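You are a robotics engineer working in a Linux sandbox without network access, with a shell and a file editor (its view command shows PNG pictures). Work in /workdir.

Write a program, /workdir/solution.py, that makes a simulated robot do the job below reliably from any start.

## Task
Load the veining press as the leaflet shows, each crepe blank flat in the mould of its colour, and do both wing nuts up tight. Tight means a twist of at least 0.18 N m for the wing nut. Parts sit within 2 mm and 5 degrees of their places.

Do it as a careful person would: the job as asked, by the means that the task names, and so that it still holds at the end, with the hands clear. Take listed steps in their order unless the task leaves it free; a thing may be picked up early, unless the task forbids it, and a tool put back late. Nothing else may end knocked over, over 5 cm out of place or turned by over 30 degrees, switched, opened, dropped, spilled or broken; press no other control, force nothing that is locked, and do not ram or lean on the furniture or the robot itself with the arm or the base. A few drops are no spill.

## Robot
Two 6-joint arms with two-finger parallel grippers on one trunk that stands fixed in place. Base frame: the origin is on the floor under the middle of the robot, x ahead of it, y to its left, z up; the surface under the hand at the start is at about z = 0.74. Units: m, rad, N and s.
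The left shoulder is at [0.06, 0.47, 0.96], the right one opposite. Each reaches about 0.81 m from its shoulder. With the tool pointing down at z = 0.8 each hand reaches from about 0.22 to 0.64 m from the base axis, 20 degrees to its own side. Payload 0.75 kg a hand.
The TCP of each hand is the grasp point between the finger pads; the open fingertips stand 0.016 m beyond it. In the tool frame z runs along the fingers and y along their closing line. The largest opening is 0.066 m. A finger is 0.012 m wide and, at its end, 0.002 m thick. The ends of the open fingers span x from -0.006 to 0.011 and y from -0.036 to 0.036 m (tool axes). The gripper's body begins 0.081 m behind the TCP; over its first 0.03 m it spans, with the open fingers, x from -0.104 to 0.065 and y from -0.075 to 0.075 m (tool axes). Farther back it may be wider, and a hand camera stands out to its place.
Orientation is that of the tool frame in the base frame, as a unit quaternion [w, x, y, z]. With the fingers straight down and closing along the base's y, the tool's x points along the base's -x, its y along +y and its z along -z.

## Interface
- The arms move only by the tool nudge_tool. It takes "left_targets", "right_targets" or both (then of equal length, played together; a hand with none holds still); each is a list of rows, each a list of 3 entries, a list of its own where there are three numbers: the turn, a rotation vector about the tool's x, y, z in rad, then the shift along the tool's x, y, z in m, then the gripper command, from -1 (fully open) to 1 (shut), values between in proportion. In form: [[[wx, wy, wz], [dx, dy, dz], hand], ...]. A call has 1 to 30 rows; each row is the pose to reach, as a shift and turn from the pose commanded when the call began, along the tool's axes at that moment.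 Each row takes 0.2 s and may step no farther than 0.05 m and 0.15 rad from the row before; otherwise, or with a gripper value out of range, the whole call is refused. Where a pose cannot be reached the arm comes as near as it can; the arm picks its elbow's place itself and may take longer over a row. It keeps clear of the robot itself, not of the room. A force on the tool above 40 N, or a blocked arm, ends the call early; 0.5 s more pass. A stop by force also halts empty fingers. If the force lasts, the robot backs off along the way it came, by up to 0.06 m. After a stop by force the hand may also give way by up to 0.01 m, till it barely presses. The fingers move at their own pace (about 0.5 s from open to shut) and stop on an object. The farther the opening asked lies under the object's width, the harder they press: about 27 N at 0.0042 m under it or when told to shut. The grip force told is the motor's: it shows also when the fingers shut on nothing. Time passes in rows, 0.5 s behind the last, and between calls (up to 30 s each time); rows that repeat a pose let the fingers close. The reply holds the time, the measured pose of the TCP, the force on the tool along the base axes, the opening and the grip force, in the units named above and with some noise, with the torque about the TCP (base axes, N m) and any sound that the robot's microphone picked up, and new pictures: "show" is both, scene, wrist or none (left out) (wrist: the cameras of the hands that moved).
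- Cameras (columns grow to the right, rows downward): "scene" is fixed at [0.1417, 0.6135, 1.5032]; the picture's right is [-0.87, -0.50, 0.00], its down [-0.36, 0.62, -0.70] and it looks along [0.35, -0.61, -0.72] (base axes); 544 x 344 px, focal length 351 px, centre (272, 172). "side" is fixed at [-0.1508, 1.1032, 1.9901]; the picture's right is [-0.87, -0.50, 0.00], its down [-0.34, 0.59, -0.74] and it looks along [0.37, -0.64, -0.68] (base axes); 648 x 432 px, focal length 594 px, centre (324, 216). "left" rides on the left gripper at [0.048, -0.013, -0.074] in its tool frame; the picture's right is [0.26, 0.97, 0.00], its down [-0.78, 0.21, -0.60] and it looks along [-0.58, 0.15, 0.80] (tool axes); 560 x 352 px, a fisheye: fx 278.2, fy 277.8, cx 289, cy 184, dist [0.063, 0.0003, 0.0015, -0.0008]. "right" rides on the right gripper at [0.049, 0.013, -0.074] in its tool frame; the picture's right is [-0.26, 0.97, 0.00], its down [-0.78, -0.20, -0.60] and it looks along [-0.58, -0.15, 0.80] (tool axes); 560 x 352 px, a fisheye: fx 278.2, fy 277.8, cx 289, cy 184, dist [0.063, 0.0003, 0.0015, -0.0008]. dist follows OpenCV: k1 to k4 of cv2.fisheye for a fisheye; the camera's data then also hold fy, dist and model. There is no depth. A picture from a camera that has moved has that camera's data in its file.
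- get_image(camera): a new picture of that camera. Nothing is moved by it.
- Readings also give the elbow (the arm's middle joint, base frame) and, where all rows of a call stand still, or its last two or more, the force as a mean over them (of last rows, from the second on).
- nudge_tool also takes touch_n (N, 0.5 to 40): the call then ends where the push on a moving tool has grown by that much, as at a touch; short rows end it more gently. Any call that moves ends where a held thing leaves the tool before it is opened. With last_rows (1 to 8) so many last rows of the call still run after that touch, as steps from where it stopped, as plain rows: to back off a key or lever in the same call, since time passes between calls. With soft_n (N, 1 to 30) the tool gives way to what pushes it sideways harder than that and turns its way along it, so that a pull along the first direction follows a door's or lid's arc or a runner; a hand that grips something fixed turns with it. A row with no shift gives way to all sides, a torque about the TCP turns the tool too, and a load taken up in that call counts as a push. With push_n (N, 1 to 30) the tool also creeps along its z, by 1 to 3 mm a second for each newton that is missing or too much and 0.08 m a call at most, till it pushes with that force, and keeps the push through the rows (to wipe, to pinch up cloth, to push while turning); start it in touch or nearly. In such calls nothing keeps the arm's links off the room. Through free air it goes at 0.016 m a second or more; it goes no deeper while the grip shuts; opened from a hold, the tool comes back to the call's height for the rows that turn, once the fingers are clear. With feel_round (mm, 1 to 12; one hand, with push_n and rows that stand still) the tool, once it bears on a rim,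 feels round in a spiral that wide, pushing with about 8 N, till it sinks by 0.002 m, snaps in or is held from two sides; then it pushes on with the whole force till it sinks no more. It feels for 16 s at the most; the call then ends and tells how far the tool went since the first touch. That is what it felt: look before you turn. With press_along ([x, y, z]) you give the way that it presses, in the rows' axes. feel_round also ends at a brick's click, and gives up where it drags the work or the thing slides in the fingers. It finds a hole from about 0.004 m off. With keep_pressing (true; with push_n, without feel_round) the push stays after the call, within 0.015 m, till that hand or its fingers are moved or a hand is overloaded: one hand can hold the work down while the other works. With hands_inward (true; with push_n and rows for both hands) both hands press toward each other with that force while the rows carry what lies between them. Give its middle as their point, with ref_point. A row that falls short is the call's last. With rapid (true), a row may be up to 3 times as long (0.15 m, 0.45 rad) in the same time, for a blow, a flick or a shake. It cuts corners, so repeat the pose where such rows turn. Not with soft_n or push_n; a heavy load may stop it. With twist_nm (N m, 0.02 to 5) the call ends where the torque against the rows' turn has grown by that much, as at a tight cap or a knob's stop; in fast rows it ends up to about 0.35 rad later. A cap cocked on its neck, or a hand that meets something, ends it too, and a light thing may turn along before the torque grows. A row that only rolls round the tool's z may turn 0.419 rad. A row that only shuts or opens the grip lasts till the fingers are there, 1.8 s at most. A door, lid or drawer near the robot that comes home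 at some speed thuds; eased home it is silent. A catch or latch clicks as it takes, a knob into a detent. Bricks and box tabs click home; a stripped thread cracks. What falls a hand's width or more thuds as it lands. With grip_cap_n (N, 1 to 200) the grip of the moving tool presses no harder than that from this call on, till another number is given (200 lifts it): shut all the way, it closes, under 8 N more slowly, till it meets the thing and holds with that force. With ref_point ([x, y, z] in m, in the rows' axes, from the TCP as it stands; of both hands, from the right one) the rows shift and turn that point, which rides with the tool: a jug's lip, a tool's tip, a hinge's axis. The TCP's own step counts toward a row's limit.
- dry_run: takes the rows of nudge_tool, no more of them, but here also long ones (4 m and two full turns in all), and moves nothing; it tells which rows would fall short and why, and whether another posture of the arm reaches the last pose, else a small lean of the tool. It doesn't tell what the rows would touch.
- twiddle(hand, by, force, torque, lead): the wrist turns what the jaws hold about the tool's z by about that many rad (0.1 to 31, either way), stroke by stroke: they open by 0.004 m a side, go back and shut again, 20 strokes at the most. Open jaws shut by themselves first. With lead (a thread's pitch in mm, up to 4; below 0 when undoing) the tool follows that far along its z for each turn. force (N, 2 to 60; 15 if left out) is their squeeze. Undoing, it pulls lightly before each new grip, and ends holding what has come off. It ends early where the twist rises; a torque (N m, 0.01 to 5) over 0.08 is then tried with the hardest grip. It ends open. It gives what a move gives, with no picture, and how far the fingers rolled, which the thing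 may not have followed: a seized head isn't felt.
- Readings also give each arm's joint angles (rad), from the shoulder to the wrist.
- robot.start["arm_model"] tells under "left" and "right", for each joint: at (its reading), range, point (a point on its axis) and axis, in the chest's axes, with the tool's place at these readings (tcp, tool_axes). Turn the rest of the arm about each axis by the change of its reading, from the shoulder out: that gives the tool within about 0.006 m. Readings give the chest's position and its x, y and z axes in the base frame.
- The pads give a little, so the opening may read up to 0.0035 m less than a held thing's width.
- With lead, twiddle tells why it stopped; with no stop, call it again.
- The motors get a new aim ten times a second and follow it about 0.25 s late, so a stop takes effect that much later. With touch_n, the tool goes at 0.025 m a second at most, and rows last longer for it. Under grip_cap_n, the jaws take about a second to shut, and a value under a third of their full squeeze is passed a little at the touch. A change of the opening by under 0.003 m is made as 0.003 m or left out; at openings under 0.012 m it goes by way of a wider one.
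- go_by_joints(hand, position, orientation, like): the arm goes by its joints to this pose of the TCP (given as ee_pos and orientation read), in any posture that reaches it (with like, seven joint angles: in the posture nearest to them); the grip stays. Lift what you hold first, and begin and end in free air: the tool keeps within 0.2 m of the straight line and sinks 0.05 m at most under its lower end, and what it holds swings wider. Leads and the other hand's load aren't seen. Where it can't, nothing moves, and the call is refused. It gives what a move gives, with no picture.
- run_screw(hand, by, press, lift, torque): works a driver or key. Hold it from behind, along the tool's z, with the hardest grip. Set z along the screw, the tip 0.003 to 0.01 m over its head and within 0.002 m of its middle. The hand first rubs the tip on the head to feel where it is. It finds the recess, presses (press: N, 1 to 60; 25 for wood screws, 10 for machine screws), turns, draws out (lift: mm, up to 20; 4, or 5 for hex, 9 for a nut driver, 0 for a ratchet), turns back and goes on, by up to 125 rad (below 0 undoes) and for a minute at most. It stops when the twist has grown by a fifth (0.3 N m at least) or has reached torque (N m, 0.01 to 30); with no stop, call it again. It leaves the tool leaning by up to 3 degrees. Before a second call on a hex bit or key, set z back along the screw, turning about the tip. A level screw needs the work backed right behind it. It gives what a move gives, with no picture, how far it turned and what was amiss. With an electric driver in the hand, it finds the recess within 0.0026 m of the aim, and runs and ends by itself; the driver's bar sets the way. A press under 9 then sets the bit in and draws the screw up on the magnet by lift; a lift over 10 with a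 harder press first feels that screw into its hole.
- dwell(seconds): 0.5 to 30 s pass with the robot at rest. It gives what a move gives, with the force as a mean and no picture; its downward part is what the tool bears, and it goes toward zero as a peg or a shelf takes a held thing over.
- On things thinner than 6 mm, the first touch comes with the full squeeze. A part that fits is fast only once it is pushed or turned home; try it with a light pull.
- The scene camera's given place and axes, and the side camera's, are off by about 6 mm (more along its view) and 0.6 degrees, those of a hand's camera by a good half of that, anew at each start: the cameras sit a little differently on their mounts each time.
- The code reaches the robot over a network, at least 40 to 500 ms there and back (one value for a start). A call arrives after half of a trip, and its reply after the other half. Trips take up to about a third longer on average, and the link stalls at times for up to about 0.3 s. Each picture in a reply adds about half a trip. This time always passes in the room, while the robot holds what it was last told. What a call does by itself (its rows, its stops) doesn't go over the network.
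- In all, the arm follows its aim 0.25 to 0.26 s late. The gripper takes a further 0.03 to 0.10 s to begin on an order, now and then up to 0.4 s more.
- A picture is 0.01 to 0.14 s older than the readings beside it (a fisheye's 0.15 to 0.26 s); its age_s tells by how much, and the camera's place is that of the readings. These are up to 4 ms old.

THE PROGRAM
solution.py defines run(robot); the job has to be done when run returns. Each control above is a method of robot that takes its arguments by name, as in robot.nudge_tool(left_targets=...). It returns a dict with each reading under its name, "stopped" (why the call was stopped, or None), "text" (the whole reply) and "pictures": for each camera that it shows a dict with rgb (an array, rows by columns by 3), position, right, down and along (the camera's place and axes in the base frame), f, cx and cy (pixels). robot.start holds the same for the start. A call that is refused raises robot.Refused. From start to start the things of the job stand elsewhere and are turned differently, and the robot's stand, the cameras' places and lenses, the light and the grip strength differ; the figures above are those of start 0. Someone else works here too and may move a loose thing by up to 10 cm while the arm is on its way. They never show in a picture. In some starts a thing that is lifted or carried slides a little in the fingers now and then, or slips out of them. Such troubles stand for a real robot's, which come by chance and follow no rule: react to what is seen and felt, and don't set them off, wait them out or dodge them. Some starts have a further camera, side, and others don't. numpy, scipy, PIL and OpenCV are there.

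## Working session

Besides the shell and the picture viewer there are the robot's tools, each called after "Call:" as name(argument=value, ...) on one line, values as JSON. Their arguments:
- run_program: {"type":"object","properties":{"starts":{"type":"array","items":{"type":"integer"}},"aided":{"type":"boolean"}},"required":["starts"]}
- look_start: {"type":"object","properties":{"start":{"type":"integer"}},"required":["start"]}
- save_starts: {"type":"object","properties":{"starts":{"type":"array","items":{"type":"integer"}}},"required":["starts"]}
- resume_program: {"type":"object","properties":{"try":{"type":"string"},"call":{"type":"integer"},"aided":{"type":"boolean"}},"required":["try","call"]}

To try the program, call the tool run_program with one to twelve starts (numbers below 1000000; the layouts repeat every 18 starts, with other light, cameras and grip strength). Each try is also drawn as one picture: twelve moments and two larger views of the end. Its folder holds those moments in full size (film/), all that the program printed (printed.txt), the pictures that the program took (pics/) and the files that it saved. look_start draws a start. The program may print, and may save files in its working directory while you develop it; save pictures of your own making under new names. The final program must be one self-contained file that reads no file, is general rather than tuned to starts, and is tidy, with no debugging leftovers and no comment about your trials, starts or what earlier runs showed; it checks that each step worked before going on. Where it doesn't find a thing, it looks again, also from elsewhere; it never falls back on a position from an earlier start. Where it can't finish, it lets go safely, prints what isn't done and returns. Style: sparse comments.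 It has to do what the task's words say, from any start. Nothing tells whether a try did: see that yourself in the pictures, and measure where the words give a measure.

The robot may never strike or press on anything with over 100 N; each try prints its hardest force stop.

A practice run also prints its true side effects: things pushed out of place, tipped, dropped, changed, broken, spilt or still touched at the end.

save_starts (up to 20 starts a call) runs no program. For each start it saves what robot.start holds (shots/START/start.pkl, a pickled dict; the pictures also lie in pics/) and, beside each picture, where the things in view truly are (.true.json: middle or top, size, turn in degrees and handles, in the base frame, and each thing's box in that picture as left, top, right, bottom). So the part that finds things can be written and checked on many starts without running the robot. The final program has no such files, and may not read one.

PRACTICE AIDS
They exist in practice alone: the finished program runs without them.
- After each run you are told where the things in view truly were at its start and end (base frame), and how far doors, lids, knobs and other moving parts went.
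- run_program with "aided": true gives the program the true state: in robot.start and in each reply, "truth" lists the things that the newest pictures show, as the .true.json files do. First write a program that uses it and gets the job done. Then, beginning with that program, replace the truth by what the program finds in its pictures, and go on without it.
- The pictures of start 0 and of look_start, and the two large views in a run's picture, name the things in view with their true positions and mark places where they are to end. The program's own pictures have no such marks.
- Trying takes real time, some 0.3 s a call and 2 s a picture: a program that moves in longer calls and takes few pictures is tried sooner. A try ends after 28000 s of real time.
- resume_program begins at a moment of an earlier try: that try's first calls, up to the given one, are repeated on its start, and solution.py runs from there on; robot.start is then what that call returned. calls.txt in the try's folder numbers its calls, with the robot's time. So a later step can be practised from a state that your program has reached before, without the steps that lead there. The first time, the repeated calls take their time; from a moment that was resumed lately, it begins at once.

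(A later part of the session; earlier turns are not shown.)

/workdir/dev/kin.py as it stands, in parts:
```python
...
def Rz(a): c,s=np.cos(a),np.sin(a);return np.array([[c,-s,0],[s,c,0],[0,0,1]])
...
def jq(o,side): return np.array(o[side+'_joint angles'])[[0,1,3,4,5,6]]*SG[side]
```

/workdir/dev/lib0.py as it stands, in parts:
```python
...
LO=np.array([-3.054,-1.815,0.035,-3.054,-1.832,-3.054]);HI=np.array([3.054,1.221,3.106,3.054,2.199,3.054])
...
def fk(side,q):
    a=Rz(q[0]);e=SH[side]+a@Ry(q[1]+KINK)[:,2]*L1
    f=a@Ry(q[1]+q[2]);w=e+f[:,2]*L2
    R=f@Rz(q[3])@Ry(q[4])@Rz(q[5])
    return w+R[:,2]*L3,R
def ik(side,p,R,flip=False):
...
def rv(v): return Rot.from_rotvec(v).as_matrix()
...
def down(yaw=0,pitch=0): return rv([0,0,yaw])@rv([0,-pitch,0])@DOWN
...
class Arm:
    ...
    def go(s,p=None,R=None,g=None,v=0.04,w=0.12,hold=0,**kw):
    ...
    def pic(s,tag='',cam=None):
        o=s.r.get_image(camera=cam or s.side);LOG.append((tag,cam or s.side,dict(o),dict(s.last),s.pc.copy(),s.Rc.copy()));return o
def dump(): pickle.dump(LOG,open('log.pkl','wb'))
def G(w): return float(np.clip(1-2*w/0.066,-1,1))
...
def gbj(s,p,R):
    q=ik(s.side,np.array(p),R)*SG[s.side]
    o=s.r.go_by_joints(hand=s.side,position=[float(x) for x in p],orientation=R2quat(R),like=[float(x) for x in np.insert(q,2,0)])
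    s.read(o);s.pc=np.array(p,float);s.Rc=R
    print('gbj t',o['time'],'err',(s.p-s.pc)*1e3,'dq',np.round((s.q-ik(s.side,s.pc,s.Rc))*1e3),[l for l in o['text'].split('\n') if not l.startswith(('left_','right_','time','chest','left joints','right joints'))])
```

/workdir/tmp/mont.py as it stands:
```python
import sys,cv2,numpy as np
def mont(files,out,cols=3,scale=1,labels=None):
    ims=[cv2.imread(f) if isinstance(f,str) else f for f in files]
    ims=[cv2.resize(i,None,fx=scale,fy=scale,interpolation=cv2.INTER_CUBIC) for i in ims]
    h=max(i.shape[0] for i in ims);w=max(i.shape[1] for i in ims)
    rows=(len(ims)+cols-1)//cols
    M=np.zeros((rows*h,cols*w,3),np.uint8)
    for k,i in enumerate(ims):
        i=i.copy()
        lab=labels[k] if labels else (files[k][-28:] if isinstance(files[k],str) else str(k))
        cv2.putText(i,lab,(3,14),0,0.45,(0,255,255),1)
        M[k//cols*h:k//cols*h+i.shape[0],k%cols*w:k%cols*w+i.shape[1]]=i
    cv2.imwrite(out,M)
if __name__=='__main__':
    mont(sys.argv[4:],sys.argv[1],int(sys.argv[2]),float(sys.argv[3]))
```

View /workdir/tmp/m1.png

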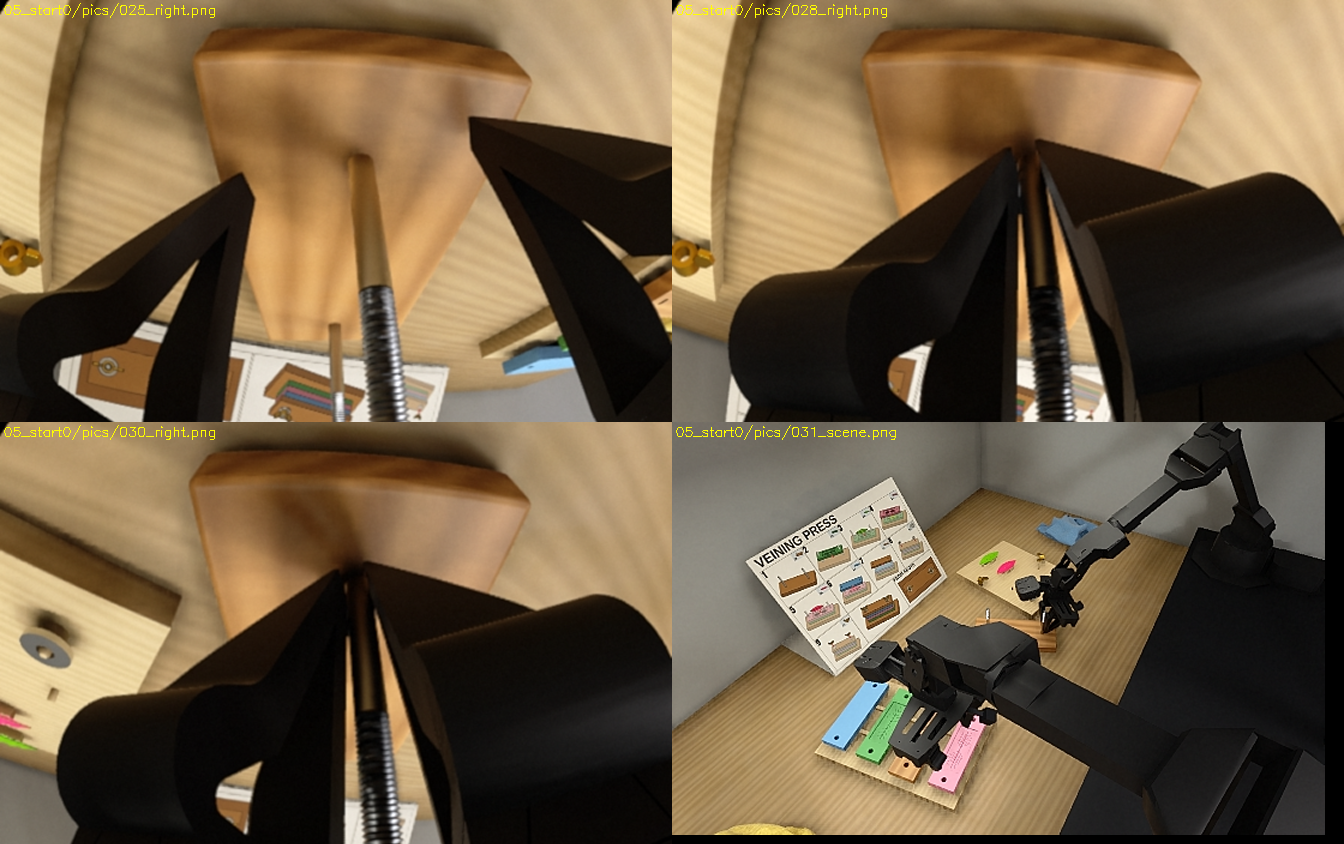

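```bash
cd /workdir; cat > dev/e4.py <<'E'
def run(robot):
    L=Arm(robot,'left');R=Arm(robot,'right')
    T={t['name']:t for t in robot.start['truth']}
    c=(np.array(T['leaf mould']['centre'])+T['pressure plate']['centre'])/2
    rng=np.random.default_rng(1)
    gbj(R,[0.33,-0.4,0.9],down(0.0,-0.5))
    for w in (0.066,0.05,0.03,0.015,0.0,0.066):
        R.go(g=G(w),hold=3);R.pic('fing')
    gbj(L,[0.33,0.4,0.9],down(0.0,-0.5))
    for w in (0.066,0.05,0.03,0.015,0.0,0.066):
        L.go(g=G(w),hold=3);L.pic('fing')
    p=c+[-0.01,0,0.11];gbj(L,p,down(-0.3));q0=ik('left',L.pc,L.Rc)
    for j in range(6):
        for a in (1,-1):
            d=np.zeros(6);d[j]=a*0.06
            L.go(*fk('left',q0+d));L.go(*fk('left',q0),hold=2);L.pic('back')
    n=0
    while n<36:
        Rr=rv(np.r_[rng.uniform(-.55,.55,2),0])@down(rng.uniform(-2.6,2.2))
        look=Rr@np.array([-0.3,0,0.95]);p=c+np.r_[rng.uniform(-.03,.03,2),0]-look*rng.uniform(0.09,0.17)
        q=ik('left',p,Rr)
        if q is None or q[2]<0.45 or (q<LO+.1).any() or (q>HI-.1).any() or p[2]<0.85: continue
        try: gbj(L,p,Rr)
        except robot.Refused as e: print(e);continue
        L.go(hold=1);L.pic('rand');n+=1
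    dump()
E
cat dev/lib0.py dev/e4.py > solution.py
```

```text
(no output)
```

Call:
run_program(starts=[0,5,8], aided=true)

```text
start 0: the program ran to its end; ended at 206 s after 171 calls; force stops 0; side effects: none; picture: runs/006_start0/film.png
truly, at the start (base frame, m): veining press base middle [0.572, 0.012, 0.788], turned 27.0 degrees; leaf mould middle [0.555, 0.334, 0.773], turned -81.0 degrees; wired leaf blank middle [0.673, -0.246, 0.767], turned -100.0 degrees; petal mould middle [0.405, 0.311, 0.773], turned -81.0 degrees; wired petal blank middle [0.609, -0.234, 0.767], turned -100.0 degrees; cover mould middle [0.63, 0.346, 0.773], turned -81.0 degrees; pressure plate middle [0.48, 0.322, 0.773], turned -81.0 degrees; thick washer middle [0.487, -0.152, 0.767], turned -100.0 degrees; thick washer middle [0.466, -0.27, 0.767], turned -100.0 degrees; wing nut middle [0.637, -0.146, 0.766], turned -91.0 degrees; wing nut middle [0.545, -0.324, 0.766], turned 115.0 degrees; blank board middle [0.575, -0.228, 0.755], turned -100.0 degrees; blue linen napkin middle [0.527, -0.51, 0.76], its own corners [[0.514, -0.512, 0.741], [0.455, -0.566, 0.741], [0.544, -0.542, 0.787], [0.643, -0.487, 0.741]], 16% lying open
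truly, at the end (base frame, m): veining press base middle [0.572, 0.012, 0.788], turned 27.0 degrees; leaf mould middle [0.555, 0.334, 0.773], turned -81.0 degrees; wired leaf blank middle [0.673, -0.246, 0.767], turned -100.0 degrees; petal mould middle [0.405, 0.311, 0.773], turned -81.0 degrees; wired petal blank middle [0.609, -0.234, 0.767], turned -100.0 degrees; cover mould middle [0.63, 0.346, 0.773], turned -81.0 degrees; pressure plate middle [0.48, 0.322, 0.773], turned -81.0 degrees; thick washer middle [0.487, -0.152, 0.767], turned -100.0 degrees; thick washer middle [0.466, -0.27, 0.767], turned -100.0 degrees; wing nut middle [0.637, -0.146, 0.766], turned -91.0 degrees; wing nut middle [0.545, -0.324, 0.766], turned 115.0 degrees; mould board middle [0.517, 0.328, 0.753], turned -81.0 degrees; blue linen napkin middle [0.527, -0.51, 0.76], its own corners [[0.514, -0.512, 0.741], [0.455, -0.566, 0.741], [0.544, -0.542, 0.787], [0.643, -0.487, 0.741]], 16% lying open; blank board middle [0.575, -0.228, 0.755], turned -100.0 degrees; yellow t-shirt middle [0.568, 0.668, 0.775], its own corners (two of the hem, then the upper outer ends) [[0.628, 0.693, 0.741], [0.578, 0.646, 0.741], [0.464, 0.68, 0.742], [0.544, 0.708, 0.741]], the middle of its top edge [0.553, 0.689, 0.817], 17% lying open; veining press leaflet middle [0.847, 0.075, 0.873], turned -92.0 degrees
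.] []
left t 161.3 cmd [0.5451 0.3898 0.8766] err [ -3.7699  -0.9753 -14.7068] dq [-4. 32. -3.  2.  6. -3.] F [2.8, -0.9, -0.4] open 0.066 0.1 None
gbj t 163.7 err [-4.5078  2.9497 -9.0213] dq [ 3. 11. 15. -3. -0.  6.] []
left t 164.9 cmd [0.5356 0.3028 0.8866] err [-4.0078  3.2497 -8.7213] dq [ 2. 11. 13. -2. -0.  4.] F [-2.4, 1.4, -0.1] open 0.066 0.1 None
gbj t 168.8 err [-0.4898  1.9678 -5.2765] dq [ 5. 11. -2. -5.  1. 10.] []
left t 170.0 cmd [0.4901 0.242  0.8599] err [-0.6898  1.9678 -5.4765] dq [ 5. 13. -2. -5.  2. 10.] F [0.0, 0.2, -0.4] open 0.066 0.1 None
gbj t 174.8 err [ -4.1544  -0.5011 -10.1737] dq [-4. 13. 12.  7. -0. -5.] []
left t 176.0 cmd [0.5771 0.3613 0.8764] err [ -4.0544  -0.5011 -10.0737] dq [-4. 13. 12.  7. -0. -5.] F [-5.5, 0.6, -1.3] open 0.066 0.1 None
gbj t 179.1 err [-2.3636 -0.5966 -8.6212] dq [-4. 22. -1.  6. -0.  2.] []
left t 180.3 cmd [0.4327 0.3908 0.8772] err [-2.5636 -0.3966 -8.7212] dq [-4. 22.  1.  6. -2.  2.] F [2.4, 0.4, -1.3] open 0.066 0.0 None
gbj t 183.0 err [-3.9911  2.0258 -8.1313] dq [ 3. 12. 15. -8. -4.  7.] []
left t 184.2 cmd [0.4994 0.2947 0.8703] err [-3.6911  2.1258 -7.9313] dq [ 3. 12. 13. -6. -4.  7.] F [-4.4, 1.9, -0.1] open 0.066 0.1 None
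gbj t 186.4 err [-1.685   2.1095 -8.4272] dq [ 3. 14.  4.  7.  0. -9.] []
left t 187.6 cmd [0.5594 0.3917 0.8941] err [-1.685   1.6095 -8.2272] dq [ 3. 14.  4.  3.  0. -5.] F [-2.3, -0.3, 0.7] open 0.066 0.1 None
gbj t 191.0 err [-1.4738  1.4535 -8.135 ] dq [ 6. 24. -3.  3.  9. -2.] []
left t 192.2 cmd [0.4305 0.354  0.903 ] err [-1.6738  1.5535 -8.035 ] dq [ 6. 22. -3.  3.  7. -2.] F [2.6, 0.2, -0.5] open 0.066 0.1 None
gbj t 195.2 err [-6.56   -1.8439 -8.3633] dq [-4.  7. 21. -2. -8. -9.] []
left t 196.4 cmd [0.5416 0.3765 0.8512] err [-6.36   -1.1439 -8.5633] dq [-4. 12. 10.  5.  2. -9.] F [-2.8, -0.2, -0.2] open 0.066 0.1 None
gbj t 198.5 err [ -2.5861  -1.0654 -10.4602] dq [-3. 27. -4.  7.  3. -4.] []
left t 199.7 cmd [0.476  0.4434 0.8809] err [ -2.8861  -1.1654 -10.3602] dq [-2. 27. -2.  3.  1. -4.] F [2.6, 0.3, -0.5] open 0.066 0.1 None
gbj t 201.4 err [-6.8235  0.5348 -8.0868] dq [ 2.  9. 17. -6.  0.  1.] []
left t 202.7 cmd [0.5267 0.3826 0.8596] err [-6.5235  1.4348 -8.5868] dq [ 2. 10. 16.  1.  0.  1.] F [-2.4, -0.7, 0.8] open 0.066 0.0 None
gbj t 204.7 err [-4.7631  1.7492 -8.9961] dq [ 2.  8. 19. -2. -7. 12.] []
left t 205.8 cmd [0.5368 0.334  0.8588] err [-4.6631  1.9492 -8.5961] dq [ 2. 10. 16.  0. -4.  5.] F [-3.5, 1.6, -0.1] open 0.066 0.1 None

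start 5: the program ran to its end; ended at 202 s after 171 calls; force stops 0; side effects: none; picture: runs/006_start5/film.png
truly, at the start (base frame, m): veining press base middle [0.492, -0.022, 0.788], turned -95.0 degrees; leaf mould middle [0.554, 0.249, 0.773], turned -87.0 degrees; wired leaf blank middle [0.681, -0.3, 0.767], turned -93.0 degrees; petal mould middle [0.402, 0.241, 0.773], turned -87.0 degrees; wired petal blank middle [0.616, -0.297, 0.767], turned -93.0 degrees; cover mould middle [0.63, 0.253, 0.773], turned -87.0 degrees; pressure plate middle [0.478, 0.245, 0.773], turned -87.0 degrees; thick washer middle [0.483, -0.231, 0.767], turned -93.0 degrees; thick washer middle [0.478, -0.351, 0.767], turned -93.0 degrees; wing nut middle [0.598, -0.45, 0.748], turned -142.0 degrees; wing nut middle [0.526, -0.377, 0.766], turned -41.0 degrees; blank board middle [0.581, -0.296, 0.755], turned -93.0 degrees; mould board middle [0.516, 0.247, 0.753], turned -87.0 degrees; blue linen napkin middle [0.527, -0.61, 0.76], its own corners [[0.514, -0.612, 0.741], [0.455, -0.666, 0.741], [0.544, -0.642, 0.787], [0.643, -0.587, 0.741]], 16% lying open
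truly, at the end (base frame, m): veining press base middle [0.492, -0.022, 0.788], turned -95.0 degrees; leaf mould middle [0.554, 0.249, 0.773], turned -87.0 degrees; wired leaf blank middle [0.681, -0.3, 0.767], turned -93.0 degrees; petal mould middle [0.402, 0.241, 0.773], turned -87.0 degrees; wired petal blank middle [0.616, -0.297, 0.767], turned -93.0 degrees; cover mould middle [0.63, 0.253, 0.773], turned -87.0 degrees; pressure plate middle [0.478, 0.245, 0.773], turned -87.0 degrees; thick washer middle [0.483, -0.231, 0.767], turned -93.0 degrees; thick washer middle [0.478, -0.351, 0.767], turned -93.0 degrees; wing nut middle [0.598, -0.45, 0.748], turned -142.0 degrees; wing nut middle [0.526, -0.377, 0.766], turned -41.0 degrees; mould board middle [0.516, 0.247, 0.753], turned -87.0 degrees; blank board middle [0.581, -0.296, 0.755], turned -93.0 degrees; blue linen napkin middle [0.527, -0.61, 0.76], its own corners [[0.514, -0.612, 0.741], [0.455, -0.666, 0.741], [0.544, -0.642, 0.787], [0.643, -0.587, 0.741]], 16% lying open; veining press leaflet middle [0.817, 0.059, 0.873], turned -97.0 degrees; yellow t-shirt middle [0.568, 0.568, 0.775], its own corners (two of the hem, then the upper outer ends) [[0.628, 0.593, 0.741], [0.578, 0.546, 0.741], [0.464, 0.58, 0.742], [0.544, 0.608, 0.741]], the middle of its top edge [0.553, 0.589, 0.817], 17% lying open
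2 0.3098 0.8772] err [ -3.8636  -1.0966 -10.3212] dq [-6. 25. -2.  8.  5. -9.] F [1.5, -0.7, -0.5] open 0.066 0.1 None
gbj t 162.7 err [-2.2911  3.2258 -9.0313] dq [  4.   5.  27.  -6. -13.   3.] []
left t 163.9 cmd [0.4979 0.2137 0.8703] err [-2.1911  3.3258 -8.9313] dq [  4.   5.  26.  -6. -13.   3.] F [-5.2, 2.5, -0.6] open 0.066 0.1 None
gbj t 167.0 err [ -3.4738  -0.4465 -10.435 ] dq [-3. 23.  2. -2.  1.  3.] []
left t 168.2 cmd [0.429 0.273 0.903] err [ -3.8738   0.1535 -10.935 ] dq [-3. 23.  2.  5.  3. -4.] F [0.5, -0.6, -0.9] open 0.066 0.1 None
gbj t 171.2 err [-6.06   -0.6439 -8.1633] dq [ -4.   9.  12.   4.   0. -10.] []
left t 172.4 cmd [0.5401 0.2955 0.8512] err [-5.86   -0.5439 -8.1633] dq [-4. 11. 10.  5.  2. -8.] F [-3.3, 1.1, 0.9] open 0.066 0.1 None
gbj t 174.6 err [ -3.4861  -1.0654 -11.6602] dq [-4. 29. -4. 12.  6. -7.] []
left t 175.8 cmd [0.4745 0.3624 0.8809] err [ -3.5861  -1.0654 -11.5602] dq [-4. 27. -1.  7.  4. -7.] F [2.5, 0.3, 0.0] open 0.066 0.0 None
gbj t 177.6 err [-5.6235  2.2348 -8.0868] dq [ 3.  6. 20. -4. -8.  5.] []
left t 178.8 cmd [0.5252 0.3016 0.8596] err [-5.1235  2.3348 -8.2868] dq [ 3.  8. 17. -1. -8.  5.] F [-2.8, 0.9, 0.9] open 0.066 0.0 None
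gbj t 181.0 err [-4.3631  2.9492 -8.3961] dq [ 3.  7. 22. -1. -9.  6.] []
left t 182.2 cmd [0.5353 0.253  0.8588] err [-3.7631  2.7492 -8.6961] dq [ 3. 10. 16. -1. -5.  4.] F [-3.9, 0.7, 0.2] open 0.066 0.1 None
gbj t 184.4 err [ -5.005    0.3461 -16.8903] dq [-4. 38. -5.  6.  9.  6.] []
left t 185.7 cmd [0.5057 0.272  0.8501] err [ -5.005    0.4461 -16.4903] dq [-4. 37. -5.  6.  7.  5.] F [3.7, -1.1, -0.8] open 0.066 0.1 None
gbj t 188.2 err [ -5.2605   4.976  -13.9625] dq [ 4. 20. 15. -8. -2. -8.] []
left t 189.4 cmd [0.5081 0.2505 0.8834] err [ -4.2605   5.276  -13.3625] dq [ 4. 20. 13. -4. -2. -6.] F [-0.9, 1.4, -0.7] open 0.066 0.1 None
gbj t 191.9 err [-3.3391  0.4151 -8.3308] dq [-4.  9. 15.  1. -4. -5.] []
left t 193.1 cmd [0.5186 0.2269 0.8647] err [-3.4391  0.4151 -8.3308] dq [-4.  9. 15.  1. -4. -5.] F [-4.1, 2.8, 0.1] open 0.066 0.1 None
gbj t 195.8 err [ -3.3007   0.2923 -15.5696] dq [-3. 35. -3.  3.  6.  9.] []
left t 197.0 cmd [0.4824 0.2711 0.9012] err [ -3.5007   0.1923 -15.5696] dq [-3. 34. -1.  1.  4.  9.] F [2.8, -1.2, 0.0] open 0.066 0.0 None
gbj t 199.8 err [-2.3903  2.1164 -8.9572] dq [-0.  7. 23. -4. -9.  4.] []
left t 201.0 cmd [0.4781 0.1425 0.8646] err [-2.6903  2.4164 -9.4572] dq [-0.  8. 21. -4. -8.  4.] F [-3.8, 3.5, -0.2] open 0.066 0.1 None

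start 8: the program ran to its end; ended at 157 s after 171 calls; force stops 0; side effects: none; picture: runs/006_start8/film.png
truly, at the start (base frame, m): veining press base middle [0.581, 0.029, 0.788], turned 179.0 degrees; leaf mould middle [0.557, 0.275, 0.773], turned -78.0 degrees; wired leaf blank middle [0.676, -0.292, 0.767], turned -84.0 degrees; petal mould middle [0.408, 0.244, 0.773], turned -78.0 degrees; wired petal blank middle [0.612, -0.298, 0.767], turned -84.0 degrees; cover mould middle [0.631, 0.291, 0.773], turned -78.0 degrees; pressure plate middle [0.482, 0.26, 0.773], turned -78.0 degrees; thick washer middle [0.472, -0.251, 0.767], turned -84.0 degrees; thick washer middle [0.483, -0.371, 0.767], turned -84.0 degrees; wing nut middle [0.714, -0.369, 0.766], turned -135.0 degrees; wing nut middle [0.55, -0.407, 0.766], turned -66.0 degrees; blank board middle [0.577, -0.301, 0.755], turned -84.0 degrees; blue linen napkin middle [0.527, -0.61, 0.76], its own corners [[0.514, -0.612, 0.741], [0.455, -0.666, 0.741], [0.544, -0.642, 0.787], [0.643, -0.587, 0.741]], 16% lying open; mould board middle [0.519, 0.267, 0.753], turned -78.0 degrees
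truly, at the end (base frame, m): veining press base middle [0.581, 0.029, 0.788], turned 179.0 degrees; leaf mould middle [0.557, 0.275, 0.773], turned -78.0 degrees; wired leaf blank middle [0.676, -0.292, 0.767], turned -84.0 degrees; petal mould middle [0.408, 0.244, 0.773], turned -78.0 degrees; wired petal blank middle [0.612, -0.298, 0.767], turned -84.0 degrees; cover mould middle [0.631, 0.291, 0.773], turned -78.0 degrees; pressure plate middle [0.482, 0.26, 0.773], turned -78.0 degrees; thick washer middle [0.472, -0.251, 0.767], turned -84.0 degrees; thick washer middle [0.483, -0.371, 0.767], turned -84.0 degrees; wing nut middle [0.714, -0.369, 0.766], turned -135.0 degrees; wing nut middle [0.55, -0.407, 0.766], turned -66.0 degrees; mould board middle [0.519, 0.267, 0.753], turned -78.0 degrees; blank board middle [0.577, -0.301, 0.755], turned -84.0 degrees; blue linen napkin middle [0.527, -0.61, 0.76], its own corners [[0.514, -0.612, 0.741], [0.455, -0.666, 0.741], [0.544, -0.642, 0.787], [0.643, -0.587, 0.741]], 16% lying open; yellow t-shirt middle [0.568, 0.568, 0.775], its own corners (two of the hem, then the upper outer ends) [[0.628, 0.593, 0.741], [0.578, 0.546, 0.741], [0.464, 0.58, 0.742], [0.544, 0.608, 0.741]], the middle of its top edge [0.553, 0.589, 0.817], 17% lying open; veining press leaflet middle [0.848, 0.011, 0.873], turned -89.0 degrees
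5 0.8599] err [-1.6898  2.8678 -8.7765] dq [ 4. 11. 10. -9. -8.  5.] F [1.7, 0.1, 0.8] open 0.066 0.0 None
gbj t 127.5 err [-3.9636 -1.2966 -9.6212] dq [-3. 23.  1. -3.  4.  1.] []
left t 128.5 cmd [0.4347 0.3303 0.8772] err [-4.1636 -1.2966 -9.7212] dq [-3. 23.  3. -4.  4.  3.] F [2.1, -1.4, 0.0] open 0.066 0.0 None
gbj t 130.9 err [-2.2911  3.0258 -9.0313] dq [ 5. 13. 13. -6. -3.  9.] []
left t 131.9 cmd [0.5014 0.2342 0.8703] err [-2.1911  2.9258 -8.6313] dq [ 5. 13. 10. -6. -2.  7.] F [-4.9, 3.8, 0.2] open 0.066 0.0 None
gbj t 134.4 err [ -3.2738  -1.7465 -10.135 ] dq [-8. 25. -2.  7.  3. -7.] []
left t 135.4 cmd [0.4325 0.2935 0.903 ] err [ -3.5738  -1.6465 -10.335 ] dq [-6. 25.  0.  5.  1. -5.] F [2.2, -1.0, -0.3] open 0.066 0.0 None
gbj t 137.8 err [-5.96   -1.8439 -8.2633] dq [-6.  8. 16.  4. -6. -7.] []
left t 138.8 cmd [0.5436 0.316  0.8512] err [-5.96   -1.8439 -8.3633] dq [-6.  8. 14.  4. -5. -5.] F [-3.2, 0.8, 1.7] open 0.066 0.0 None
gbj t 140.3 err [ -2.5861  -1.3654 -11.5602] dq [ -4.  29.  -4.  11.   0. -13.] []
left t 141.3 cmd [0.478  0.3829 0.8809] err [ -2.6861  -1.1654 -11.5602] dq [ -4.  27.  -2.  10.  -3. -13.] F [2.8, -1.2, -1.2] open 0.066 0.1 None
gbj t 142.6 err [-5.8235  2.2348 -7.7868] dq [ 4.  8. 15. -5.  3.  7.] []
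left t 143.6 cmd [0.5287 0.3221 0.8596] err [-5.4235  2.4348 -7.9868] dq [ 4.  9. 13. -4.  3.  7.] F [-2.1, -0.4, 0.6] open 0.066 0.0 None
gbj t 145.1 err [-4.0631  2.6492 -9.2961] dq [ 4. 12. 14. -3. -2.  6.] []
left t 146.1 cmd [0.5388 0.2735 0.8588] err [-3.8631  2.7492 -9.1961] dq [ 4. 12. 12. -1. -2.  6.] F [-4.6, 1.7, -1.2] open 0.066 0.1 None
gbj t 147.8 err [ -5.705   -0.7539 -15.6903] dq [-5. 33. -0.  1.  4. 13.] []
left t 148.8 cmd [0.5092 0.2925 0.8501] err [ -5.805   -0.7539 -15.5903] dq [-5. 33.  2.  1.  2. 13.] F [2.7, -1.5, -1.4] open 0.066 0.1 None
gbj t 150.8 err [ -5.9605   5.476  -19.8625] dq [ 4. 31. 17. -4. -5. -8.] []
left t 151.8 cmd [0.5116 0.271  0.8834] err [ -5.9605   5.576  -19.4625] dq [ 4. 31. 15. -4. -3. -5.] F [-0.5, 0.7, -1.6] open 0.066 0.0 None
gbj t 153.6 err [-4.5391 -0.0849 -8.8308] dq [ -6.   4.  28.   3. -13.  -7.] []
left t 154.6 cmd [0.5221 0.2474 0.8647] err [-4.5391 -0.5849 -8.6308] dq [ -6.   6.  23.   1. -10.  -7.] F [-4.8, 3.2, 0.6] open 0.066 0.0 None
gbj t 155.7 err [ -2.7431   2.5588 -23.9497] dq [ 1. 41. 13.  8. -1.  5.] []
left t 156.7 cmd [0.5369 0.2601 0.9319] err [ -2.8431   1.4588 -21.8497] dq [ 1. 41.  4.  1.  4.  5.] F [0.1, -0.4, -0.8] open 0.066 0.1 None
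```

```bash
cd /workdir; ls runs
```

```text
002_start1
003_start0
004_start0
005_start0
006_start0
006_start5
006_start8
```

```bash
cd /workdir; cat > dev/vis0.py <<'E'
import numpy as np, cv2, pickle
from scipy.spatial.transform import Rotation as Rot
from scipy.ndimage import map_coordinates
def rv(v): return Rot.from_rotvec(v).as_matrix()
def log(R): return Rot.from_matrix(R).as_rotvec()
class Cam:
    def __init__(s,d):
        s.rgb=d['rgb'];s.p=np.array(d['position'],float)
        u,_,v=np.linalg.svd(np.array([d['right'],d['down'],d['along']],float).T);s.R=u@v
        s.f=np.array([d['f'],d.get('fy',d['f'])]);s.c=np.array([d['cx'],d['cy']]);s.k=d.get('dist') if d.get('model')=='fisheye' else None
        s.h,s.w=s.rgb.shape[:2];s.img=cv2.GaussianBlur(np.sqrt(s.rgb.astype(np.float32)/255),(0,0),0.7)
        s.hsv=cv2.cvtColor(cv2.GaussianBlur(s.rgb,(0,0),1),cv2.COLOR_RGB2HSV)
        s.dark=cv2.dilate(cv2.morphologyEx((s.hsv[...,2]<55).astype(np.uint8),cv2.MORPH_OPEN,np.ones((21,21))),np.ones((9,9)))>0
    def px(s,q):
        if s.k is None: return s.c+s.f*q[...,:2]/q[...,2:]
        k=s.k;r=np.hypot(q[...,0],q[...,1]);t=np.arctan2(r,q[...,2]);t2=t*t
        return s.c+s.f*q[...,:2]*(t*(1+t2*(k[0]+t2*(k[1]+t2*(k[2]+t2*k[3]))))/np.maximum(r,1e-9))[...,None]
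    def project(s,P): return s.px((P-s.p)@s.R)
    def rays(s,uv):
        x=(np.asarray(uv,float)-s.c)/s.f
        if s.k is None: d=np.concatenate([x,np.ones_like(x[...,:1])],-1);d/=np.linalg.norm(d,axis=-1,keepdims=True)
        else:
            k=s.k;rd=np.linalg.norm(x,axis=-1,keepdims=True);t=rd.copy()
            for _ in range(12): t2=t*t;t=rd/(1+t2*(k[0]+t2*(k[1]+t2*(k[2]+t2*k[3]))))
            d=np.concatenate([x*np.sin(t)/np.maximum(rd,1e-9),np.cos(t)],-1)
        return d@s.R.T
    def onz(s,uv,z): d=s.rays(uv);return s.p+d*((z-s.p[2])/d[...,2:])
    def inside(s,uv,m=3): return (uv[...,0]>m)&(uv[...,0]<s.w-1-m)&(uv[...,1]>m)&(uv[...,1]<s.h-1-m)
    def at(s,img,uv):
        sh=uv.shape[:-1];u=uv.reshape(-1,2).astype(np.float32);n=len(u);W=1000;pad=(-n)%W
        u=np.r_[u,np.zeros((pad,2),np.float32)].reshape(-1,W,2)
        o=cv2.remap(img,u[...,0],u[...,1],cv2.INTER_LINEAR,borderMode=cv2.BORDER_CONSTANT)
        return o.reshape((-1,)+img.shape[2:])[:n].reshape(sh+img.shape[2:])
def seg(a,b,step=0.004,trim=0.002):
    a,b=np.array(a,float),np.array(b,float);l=np.linalg.norm(b-a);t=(b-a)/l
    s=np.linspace(trim,l-trim,max(2,int(l/step)));return np.c_[a+s[:,None]*t,np.tile(t,(len(s),1))]
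def rect(l,w,z,step=0.004):
    c=[(l/2,w/2,z),(-l/2,w/2,z),(-l/2,-w/2,z),(l/2,-w/2,z)];return np.vstack([seg(c[i],c[(i+1)%4],step) for i in range(4)])
def circ(x,y,z,r,n=16):
    a=np.arange(n)*2*np.pi/n;return np.c_[x+r*np.cos(a),y+r*np.sin(a),np.full(n,z),-np.sin(a),np.cos(a),np.zeros(n)]
def moved(E,R,p): return np.c_[E[:,:3]@R.T+p,E[:,3:6]@R.T]
def search(cam,E,reach):
    u=cam.project(E[:,:3]);t=cam.project(E[:,:3]+1e-4*E[:,3:6])-u;t/=np.linalg.norm(t,axis=1,keepdims=True);n=np.c_[t[:,1],-t[:,0]]
    s=np.arange(-reach-1,reach+1.01,0.5)
    pr=sum(cam.at(cam.img,(u+k*t)[:,None]+s[None,:,None]*n[:,None]) for k in(-1,0,1))/3
    g=np.linalg.norm(pr[:,2:]-pr[:,:-2],axis=2);s=s[1:-1]
    i=np.argmax((g*np.exp(-0.5*(s/reach)**2))[:,1:-1],1)+1;j=np.arange(len(u))
    a,b,c=g[j,i-1],g[j,i],g[j,i+1];off=s[i]+0.5*np.clip(0.5*(a-c)/np.minimum(a-2*b+c,-1e-6),-1,1)
    v=u+off[:,None]*n
    ok=cam.inside(u)&cam.inside(v)&(b>0.015)&(cam.at(cam.dark.astype(np.float32),v)<0.01)
    return v,n,ok,b
def fitcam(cam,E,reaches=(12,8,5,3,2,2)):
    for r in reaches:
        v,n,ok,b=search(cam,E,r);P=E[ok,:3];v=v[ok];n=n[ok]
        if ok.sum()<30: return None
        for it in range(4):
            q=(P-cam.p)@cam.R;u=cam.px(q);e=((u-v)*n).sum(1)
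            J=np.stack([((cam.px(q+1e-5*d)-u)*n).sum(1)/1e-5 for d in np.eye(3)],1);J=np.c_[J,np.cross(q,J)]
            w=1/(1+(e/(0.15*r))**2);H=J.T@(J*w[:,None])
            d=-np.linalg.solve(H+np.diag([1e3]*3+[1e1]*3),J.T@(w*e))
            cam.R=cam.R@rv(-d[3:]);cam.p=cam.p-cam.R@d[:3]
    return e,ok,H
def draw(cam,E,sc=2):
    im=cv2.resize(cam.rgb[...,::-1],None,fx=sc,fy=sc,interpolation=cv2.INTER_CUBIC)
    for u in cam.project(E[:,:3]):
        if np.isfinite(u).all(): cv2.circle(im,(int(round((u[0]+.5)*sc-.5)),int(round((u[1]+.5)*sc-.5))),1,(0,0,255),-1)
    return im
E
cat > tmp/cal1.py <<'E'
import sys;sys.path[:0]=['dev','tmp']
from vis0 import *
from kin import *
from mont import mont
from scipy.optimize import minimize
np.set_printoptions(precision=2,suppress=True,linewidth=160)
HX,HR,PL,PW=0.0625,0.0045,0.09,0.038
def plate(k):
    l,w=(0.176,0.052) if k=='pressure plate' else(0.16,0.05)
    E=[rect(l,w,0.007),circ(HX,0,.007,HR),circ(-HX,0,.007,HR)]
    return np.vstack(E)
def masks(c):
    h,s,v=[c.hsv[...,i].astype(int) for i in range(3)]
    return {'leaf mould':(h>40)&(h<80)&(s>60)&(v>50),'petal mould':((h>150)|(h<3))&(s>35)&(v>80),'cover mould':(h>90)&(h<120)&(s>40)&(v>60)}
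def load(run):
    LOG=pickle.load(open(run+'/log.pkl','rb'));T={}
    for l in LOG:
        for t in l[2]['truth']: T[t['name']]=t
    cs=np.array([T[k]['centre'] for k in('petal mould','pressure plate','leaf mould','cover mould')]);c=cs.mean(0);d=np.array([-3,-1,1,3])@cs;d/=np.linalg.norm(d)
    Rr=Rz(np.arctan2(d[1],d[0])-np.pi/2)
    pos={k:c+d*0.076*(i-1.5) for i,k in enumerate(('petal mould','pressure plate','leaf mould','cover mould'))}
    return LOG,Rr,pos
def coarse(c,Rr,pos):
    M=masks(c);g=np.array([[x,y,.007] for x in np.linspace(-.078,.078,14) for y in np.linspace(-.023,.023,5)])
    R0=c.R.copy();dark=c.dark.astype(np.float32)
    for sg in(10,4):
        Mb={k:cv2.GaussianBlur(np.where(c.dark,0.5,m).astype(np.float32),(0,0),sg)-0.5 for k,m in M.items()}
        def cost(x):
            c.R=rv(x)@R0
            return -sum(c.at(Mb[k],c.project(g@Rr.T+pos[k])).sum() for k in M)
        r=minimize(cost,np.zeros(3),method='Nelder-Mead',options=dict(initial_simplex=np.r_[np.zeros((1,3)),np.eye(3)*0.003*sg],xatol=1e-3,fatol=0.1));cost(r.x);R0=c.R.copy()
if __name__=='__main__':
  for run in sys.argv[1:]:
    LOG,Rr,pos=load(run);E=np.vstack([moved(plate(k),Rr,pos[k]) for k in pos]);ims=[];out=[]
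    for tag,side,o,last,pc,Rc in LOG:
        if tag=='fing': continue
        c=Cam(o['pictures'][side]);p0,R0=c.p.copy(),c.R.copy();coarse(c,Rr,pos);r=fitcam(c,E)
        if r is None: continue
        out.append(dict(tag=tag,p0=p0,R0=R0,p=c.p,R=c.R,last=last,e=np.median(abs(r[0])),n=r[1].sum(),H=r[2],pc=pc,Rc=Rc,pic=o['pictures'][side]))
        if run==sys.argv[1] and len(out)<24:print(tag,(c.p-p0)*1e3,np.degrees(log(c.R@R0.T)),'e %.2f'%np.median(abs(r[0])),r[1].sum(),jq(last,side))
        ims.append(draw(c,E))
    pickle.dump((out,Rr,pos),open(run+'/fit.pkl','wb'))
    if run==sys.argv[1]: mont([ims[i] for i in(0,13,14,15)],'tmp/m1.png',2,0.7)
E
python3 tmp/cal1.py runs/006_start0
```

```text
back [-2.07 -2.19 -1.28] [-0.63 -1.66  1.73] e 0.22 316 [-0.3   0.5   1.49 -0.    1.17 -0.01]
back [-2.06 -2.09 -1.21] [-0.62 -1.62  1.73] e 0.22 317 [-0.31  0.5   1.49  0.    1.18 -0.01]
back [-1.99 -2.35 -1.14] [-0.54 -1.6   1.71] e 0.25 315 [-0.31  0.51  1.49  0.    1.17 -0.01]
back [-2.08 -2.55 -1.27] [-0.56 -1.66  1.74] e 0.23 318 [-0.31  0.49  1.49  0.    1.18 -0.01]
back [-2.32 -4.37 -2.8 ] [-0.2  -1.88  1.97] e 0.30 330 [-0.31  0.49  1.5  -0.    1.18 -0.01]
back [-1.73 -2.45 -1.33] [-0.61 -1.63  1.75] e 0.24 315 [-0.31  0.5   1.48 -0.    1.18 -0.01]
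back [-2.08 -2.44 -1.38] [-0.58 -1.63  1.75] e 0.24 317 [-0.31  0.5   1.48  0.    1.18 -0.01]
back [-1.89 -1.74 -1.33] [-0.64 -1.64  1.72] e 0.24 320 [-0.31  0.5   1.48 -0.01  1.18 -0.01]
back [-1.97 -2.18 -1.29] [-0.6  -1.62  1.73] e 0.21 319 [-0.31  0.5   1.48  0.    1.19 -0.01]
back [-2.02 -1.88 -1.34] [-0.64 -1.66  1.73] e 0.23 316 [-0.31  0.5   1.49  0.    1.18 -0.01]
back [-1.93 -1.92 -1.23] [-0.6  -1.66  1.75] e 0.21 316 [-0.31  0.5   1.49 -0.    1.18  0.01]
back [-2.13 -2.46 -1.45] [-0.51 -1.65  1.79] e 0.22 319 [-0.31  0.5   1.49 -0.    1.18 -0.01]
rand [ 7.71 -3.98 -2.58] [-1.15 -0.78  1.61] e 0.63 406 [-0.59  0.41  1.68  0.37  1.22 -0.78]
rand [-3.85 -2.12 -2.22] [ 0.68 -1.57  1.99] e 0.19 379 [-0.14  0.77  1.06 -0.22  1.62  1.02]
rand [-1.43  0.84  0.81] [-0.59 -1.25  2.17] e 0.17 442 [-0.21  0.06  2.05 -0.37  0.76 -0.97]
rand [-1.76 -6.38 -4.68] [-1.5  -2.1   1.65] e 0.46 430 [-0.5   0.09  2.11  0.37  0.62 -1.17]
rand [-2.46 -0.51 -1.7 ] [ 1.3  -0.56  2.28] e 0.21 482 [ 0.13  0.31  1.83 -0.53  1.18  0.77]
rand [-3.16 -2.03  2.67] [-2.01 -1.62  1.05] e 0.27 424 [-0.54  0.34  1.7   0.27  0.97 -2.1 ]
rand [-2.85 -1.04 -2.67] [ 0.4  -1.11  2.31] e 0.12 432 [-0.1   0.85  0.81 -0.42  1.81 -0.82]
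rand [-2.79  6.73  1.18] [-0.33 -1.11  2.3 ] e 0.13 291 [-0.15  0.19  2.1  -0.64  0.44 -1.13]
rand [ -2.89   9.85 -11.84] [-0.85 -4.43  1.06] e 0.89 307 [-0.23  0.18  2.3  -0.78  0.16  0.02]
rand [-2.39  0.06 -0.75] [-0.09 -1.37  2.32] e 0.23 438 [-0.19  0.71  1.1  -0.34  1.46 -1.39]
rand [-4.67  2.7  -2.36] [-2.42 -2.12  0.41] e 0.36 488 [-0.69  0.47  1.54  0.39  1.4  -1.04]
```

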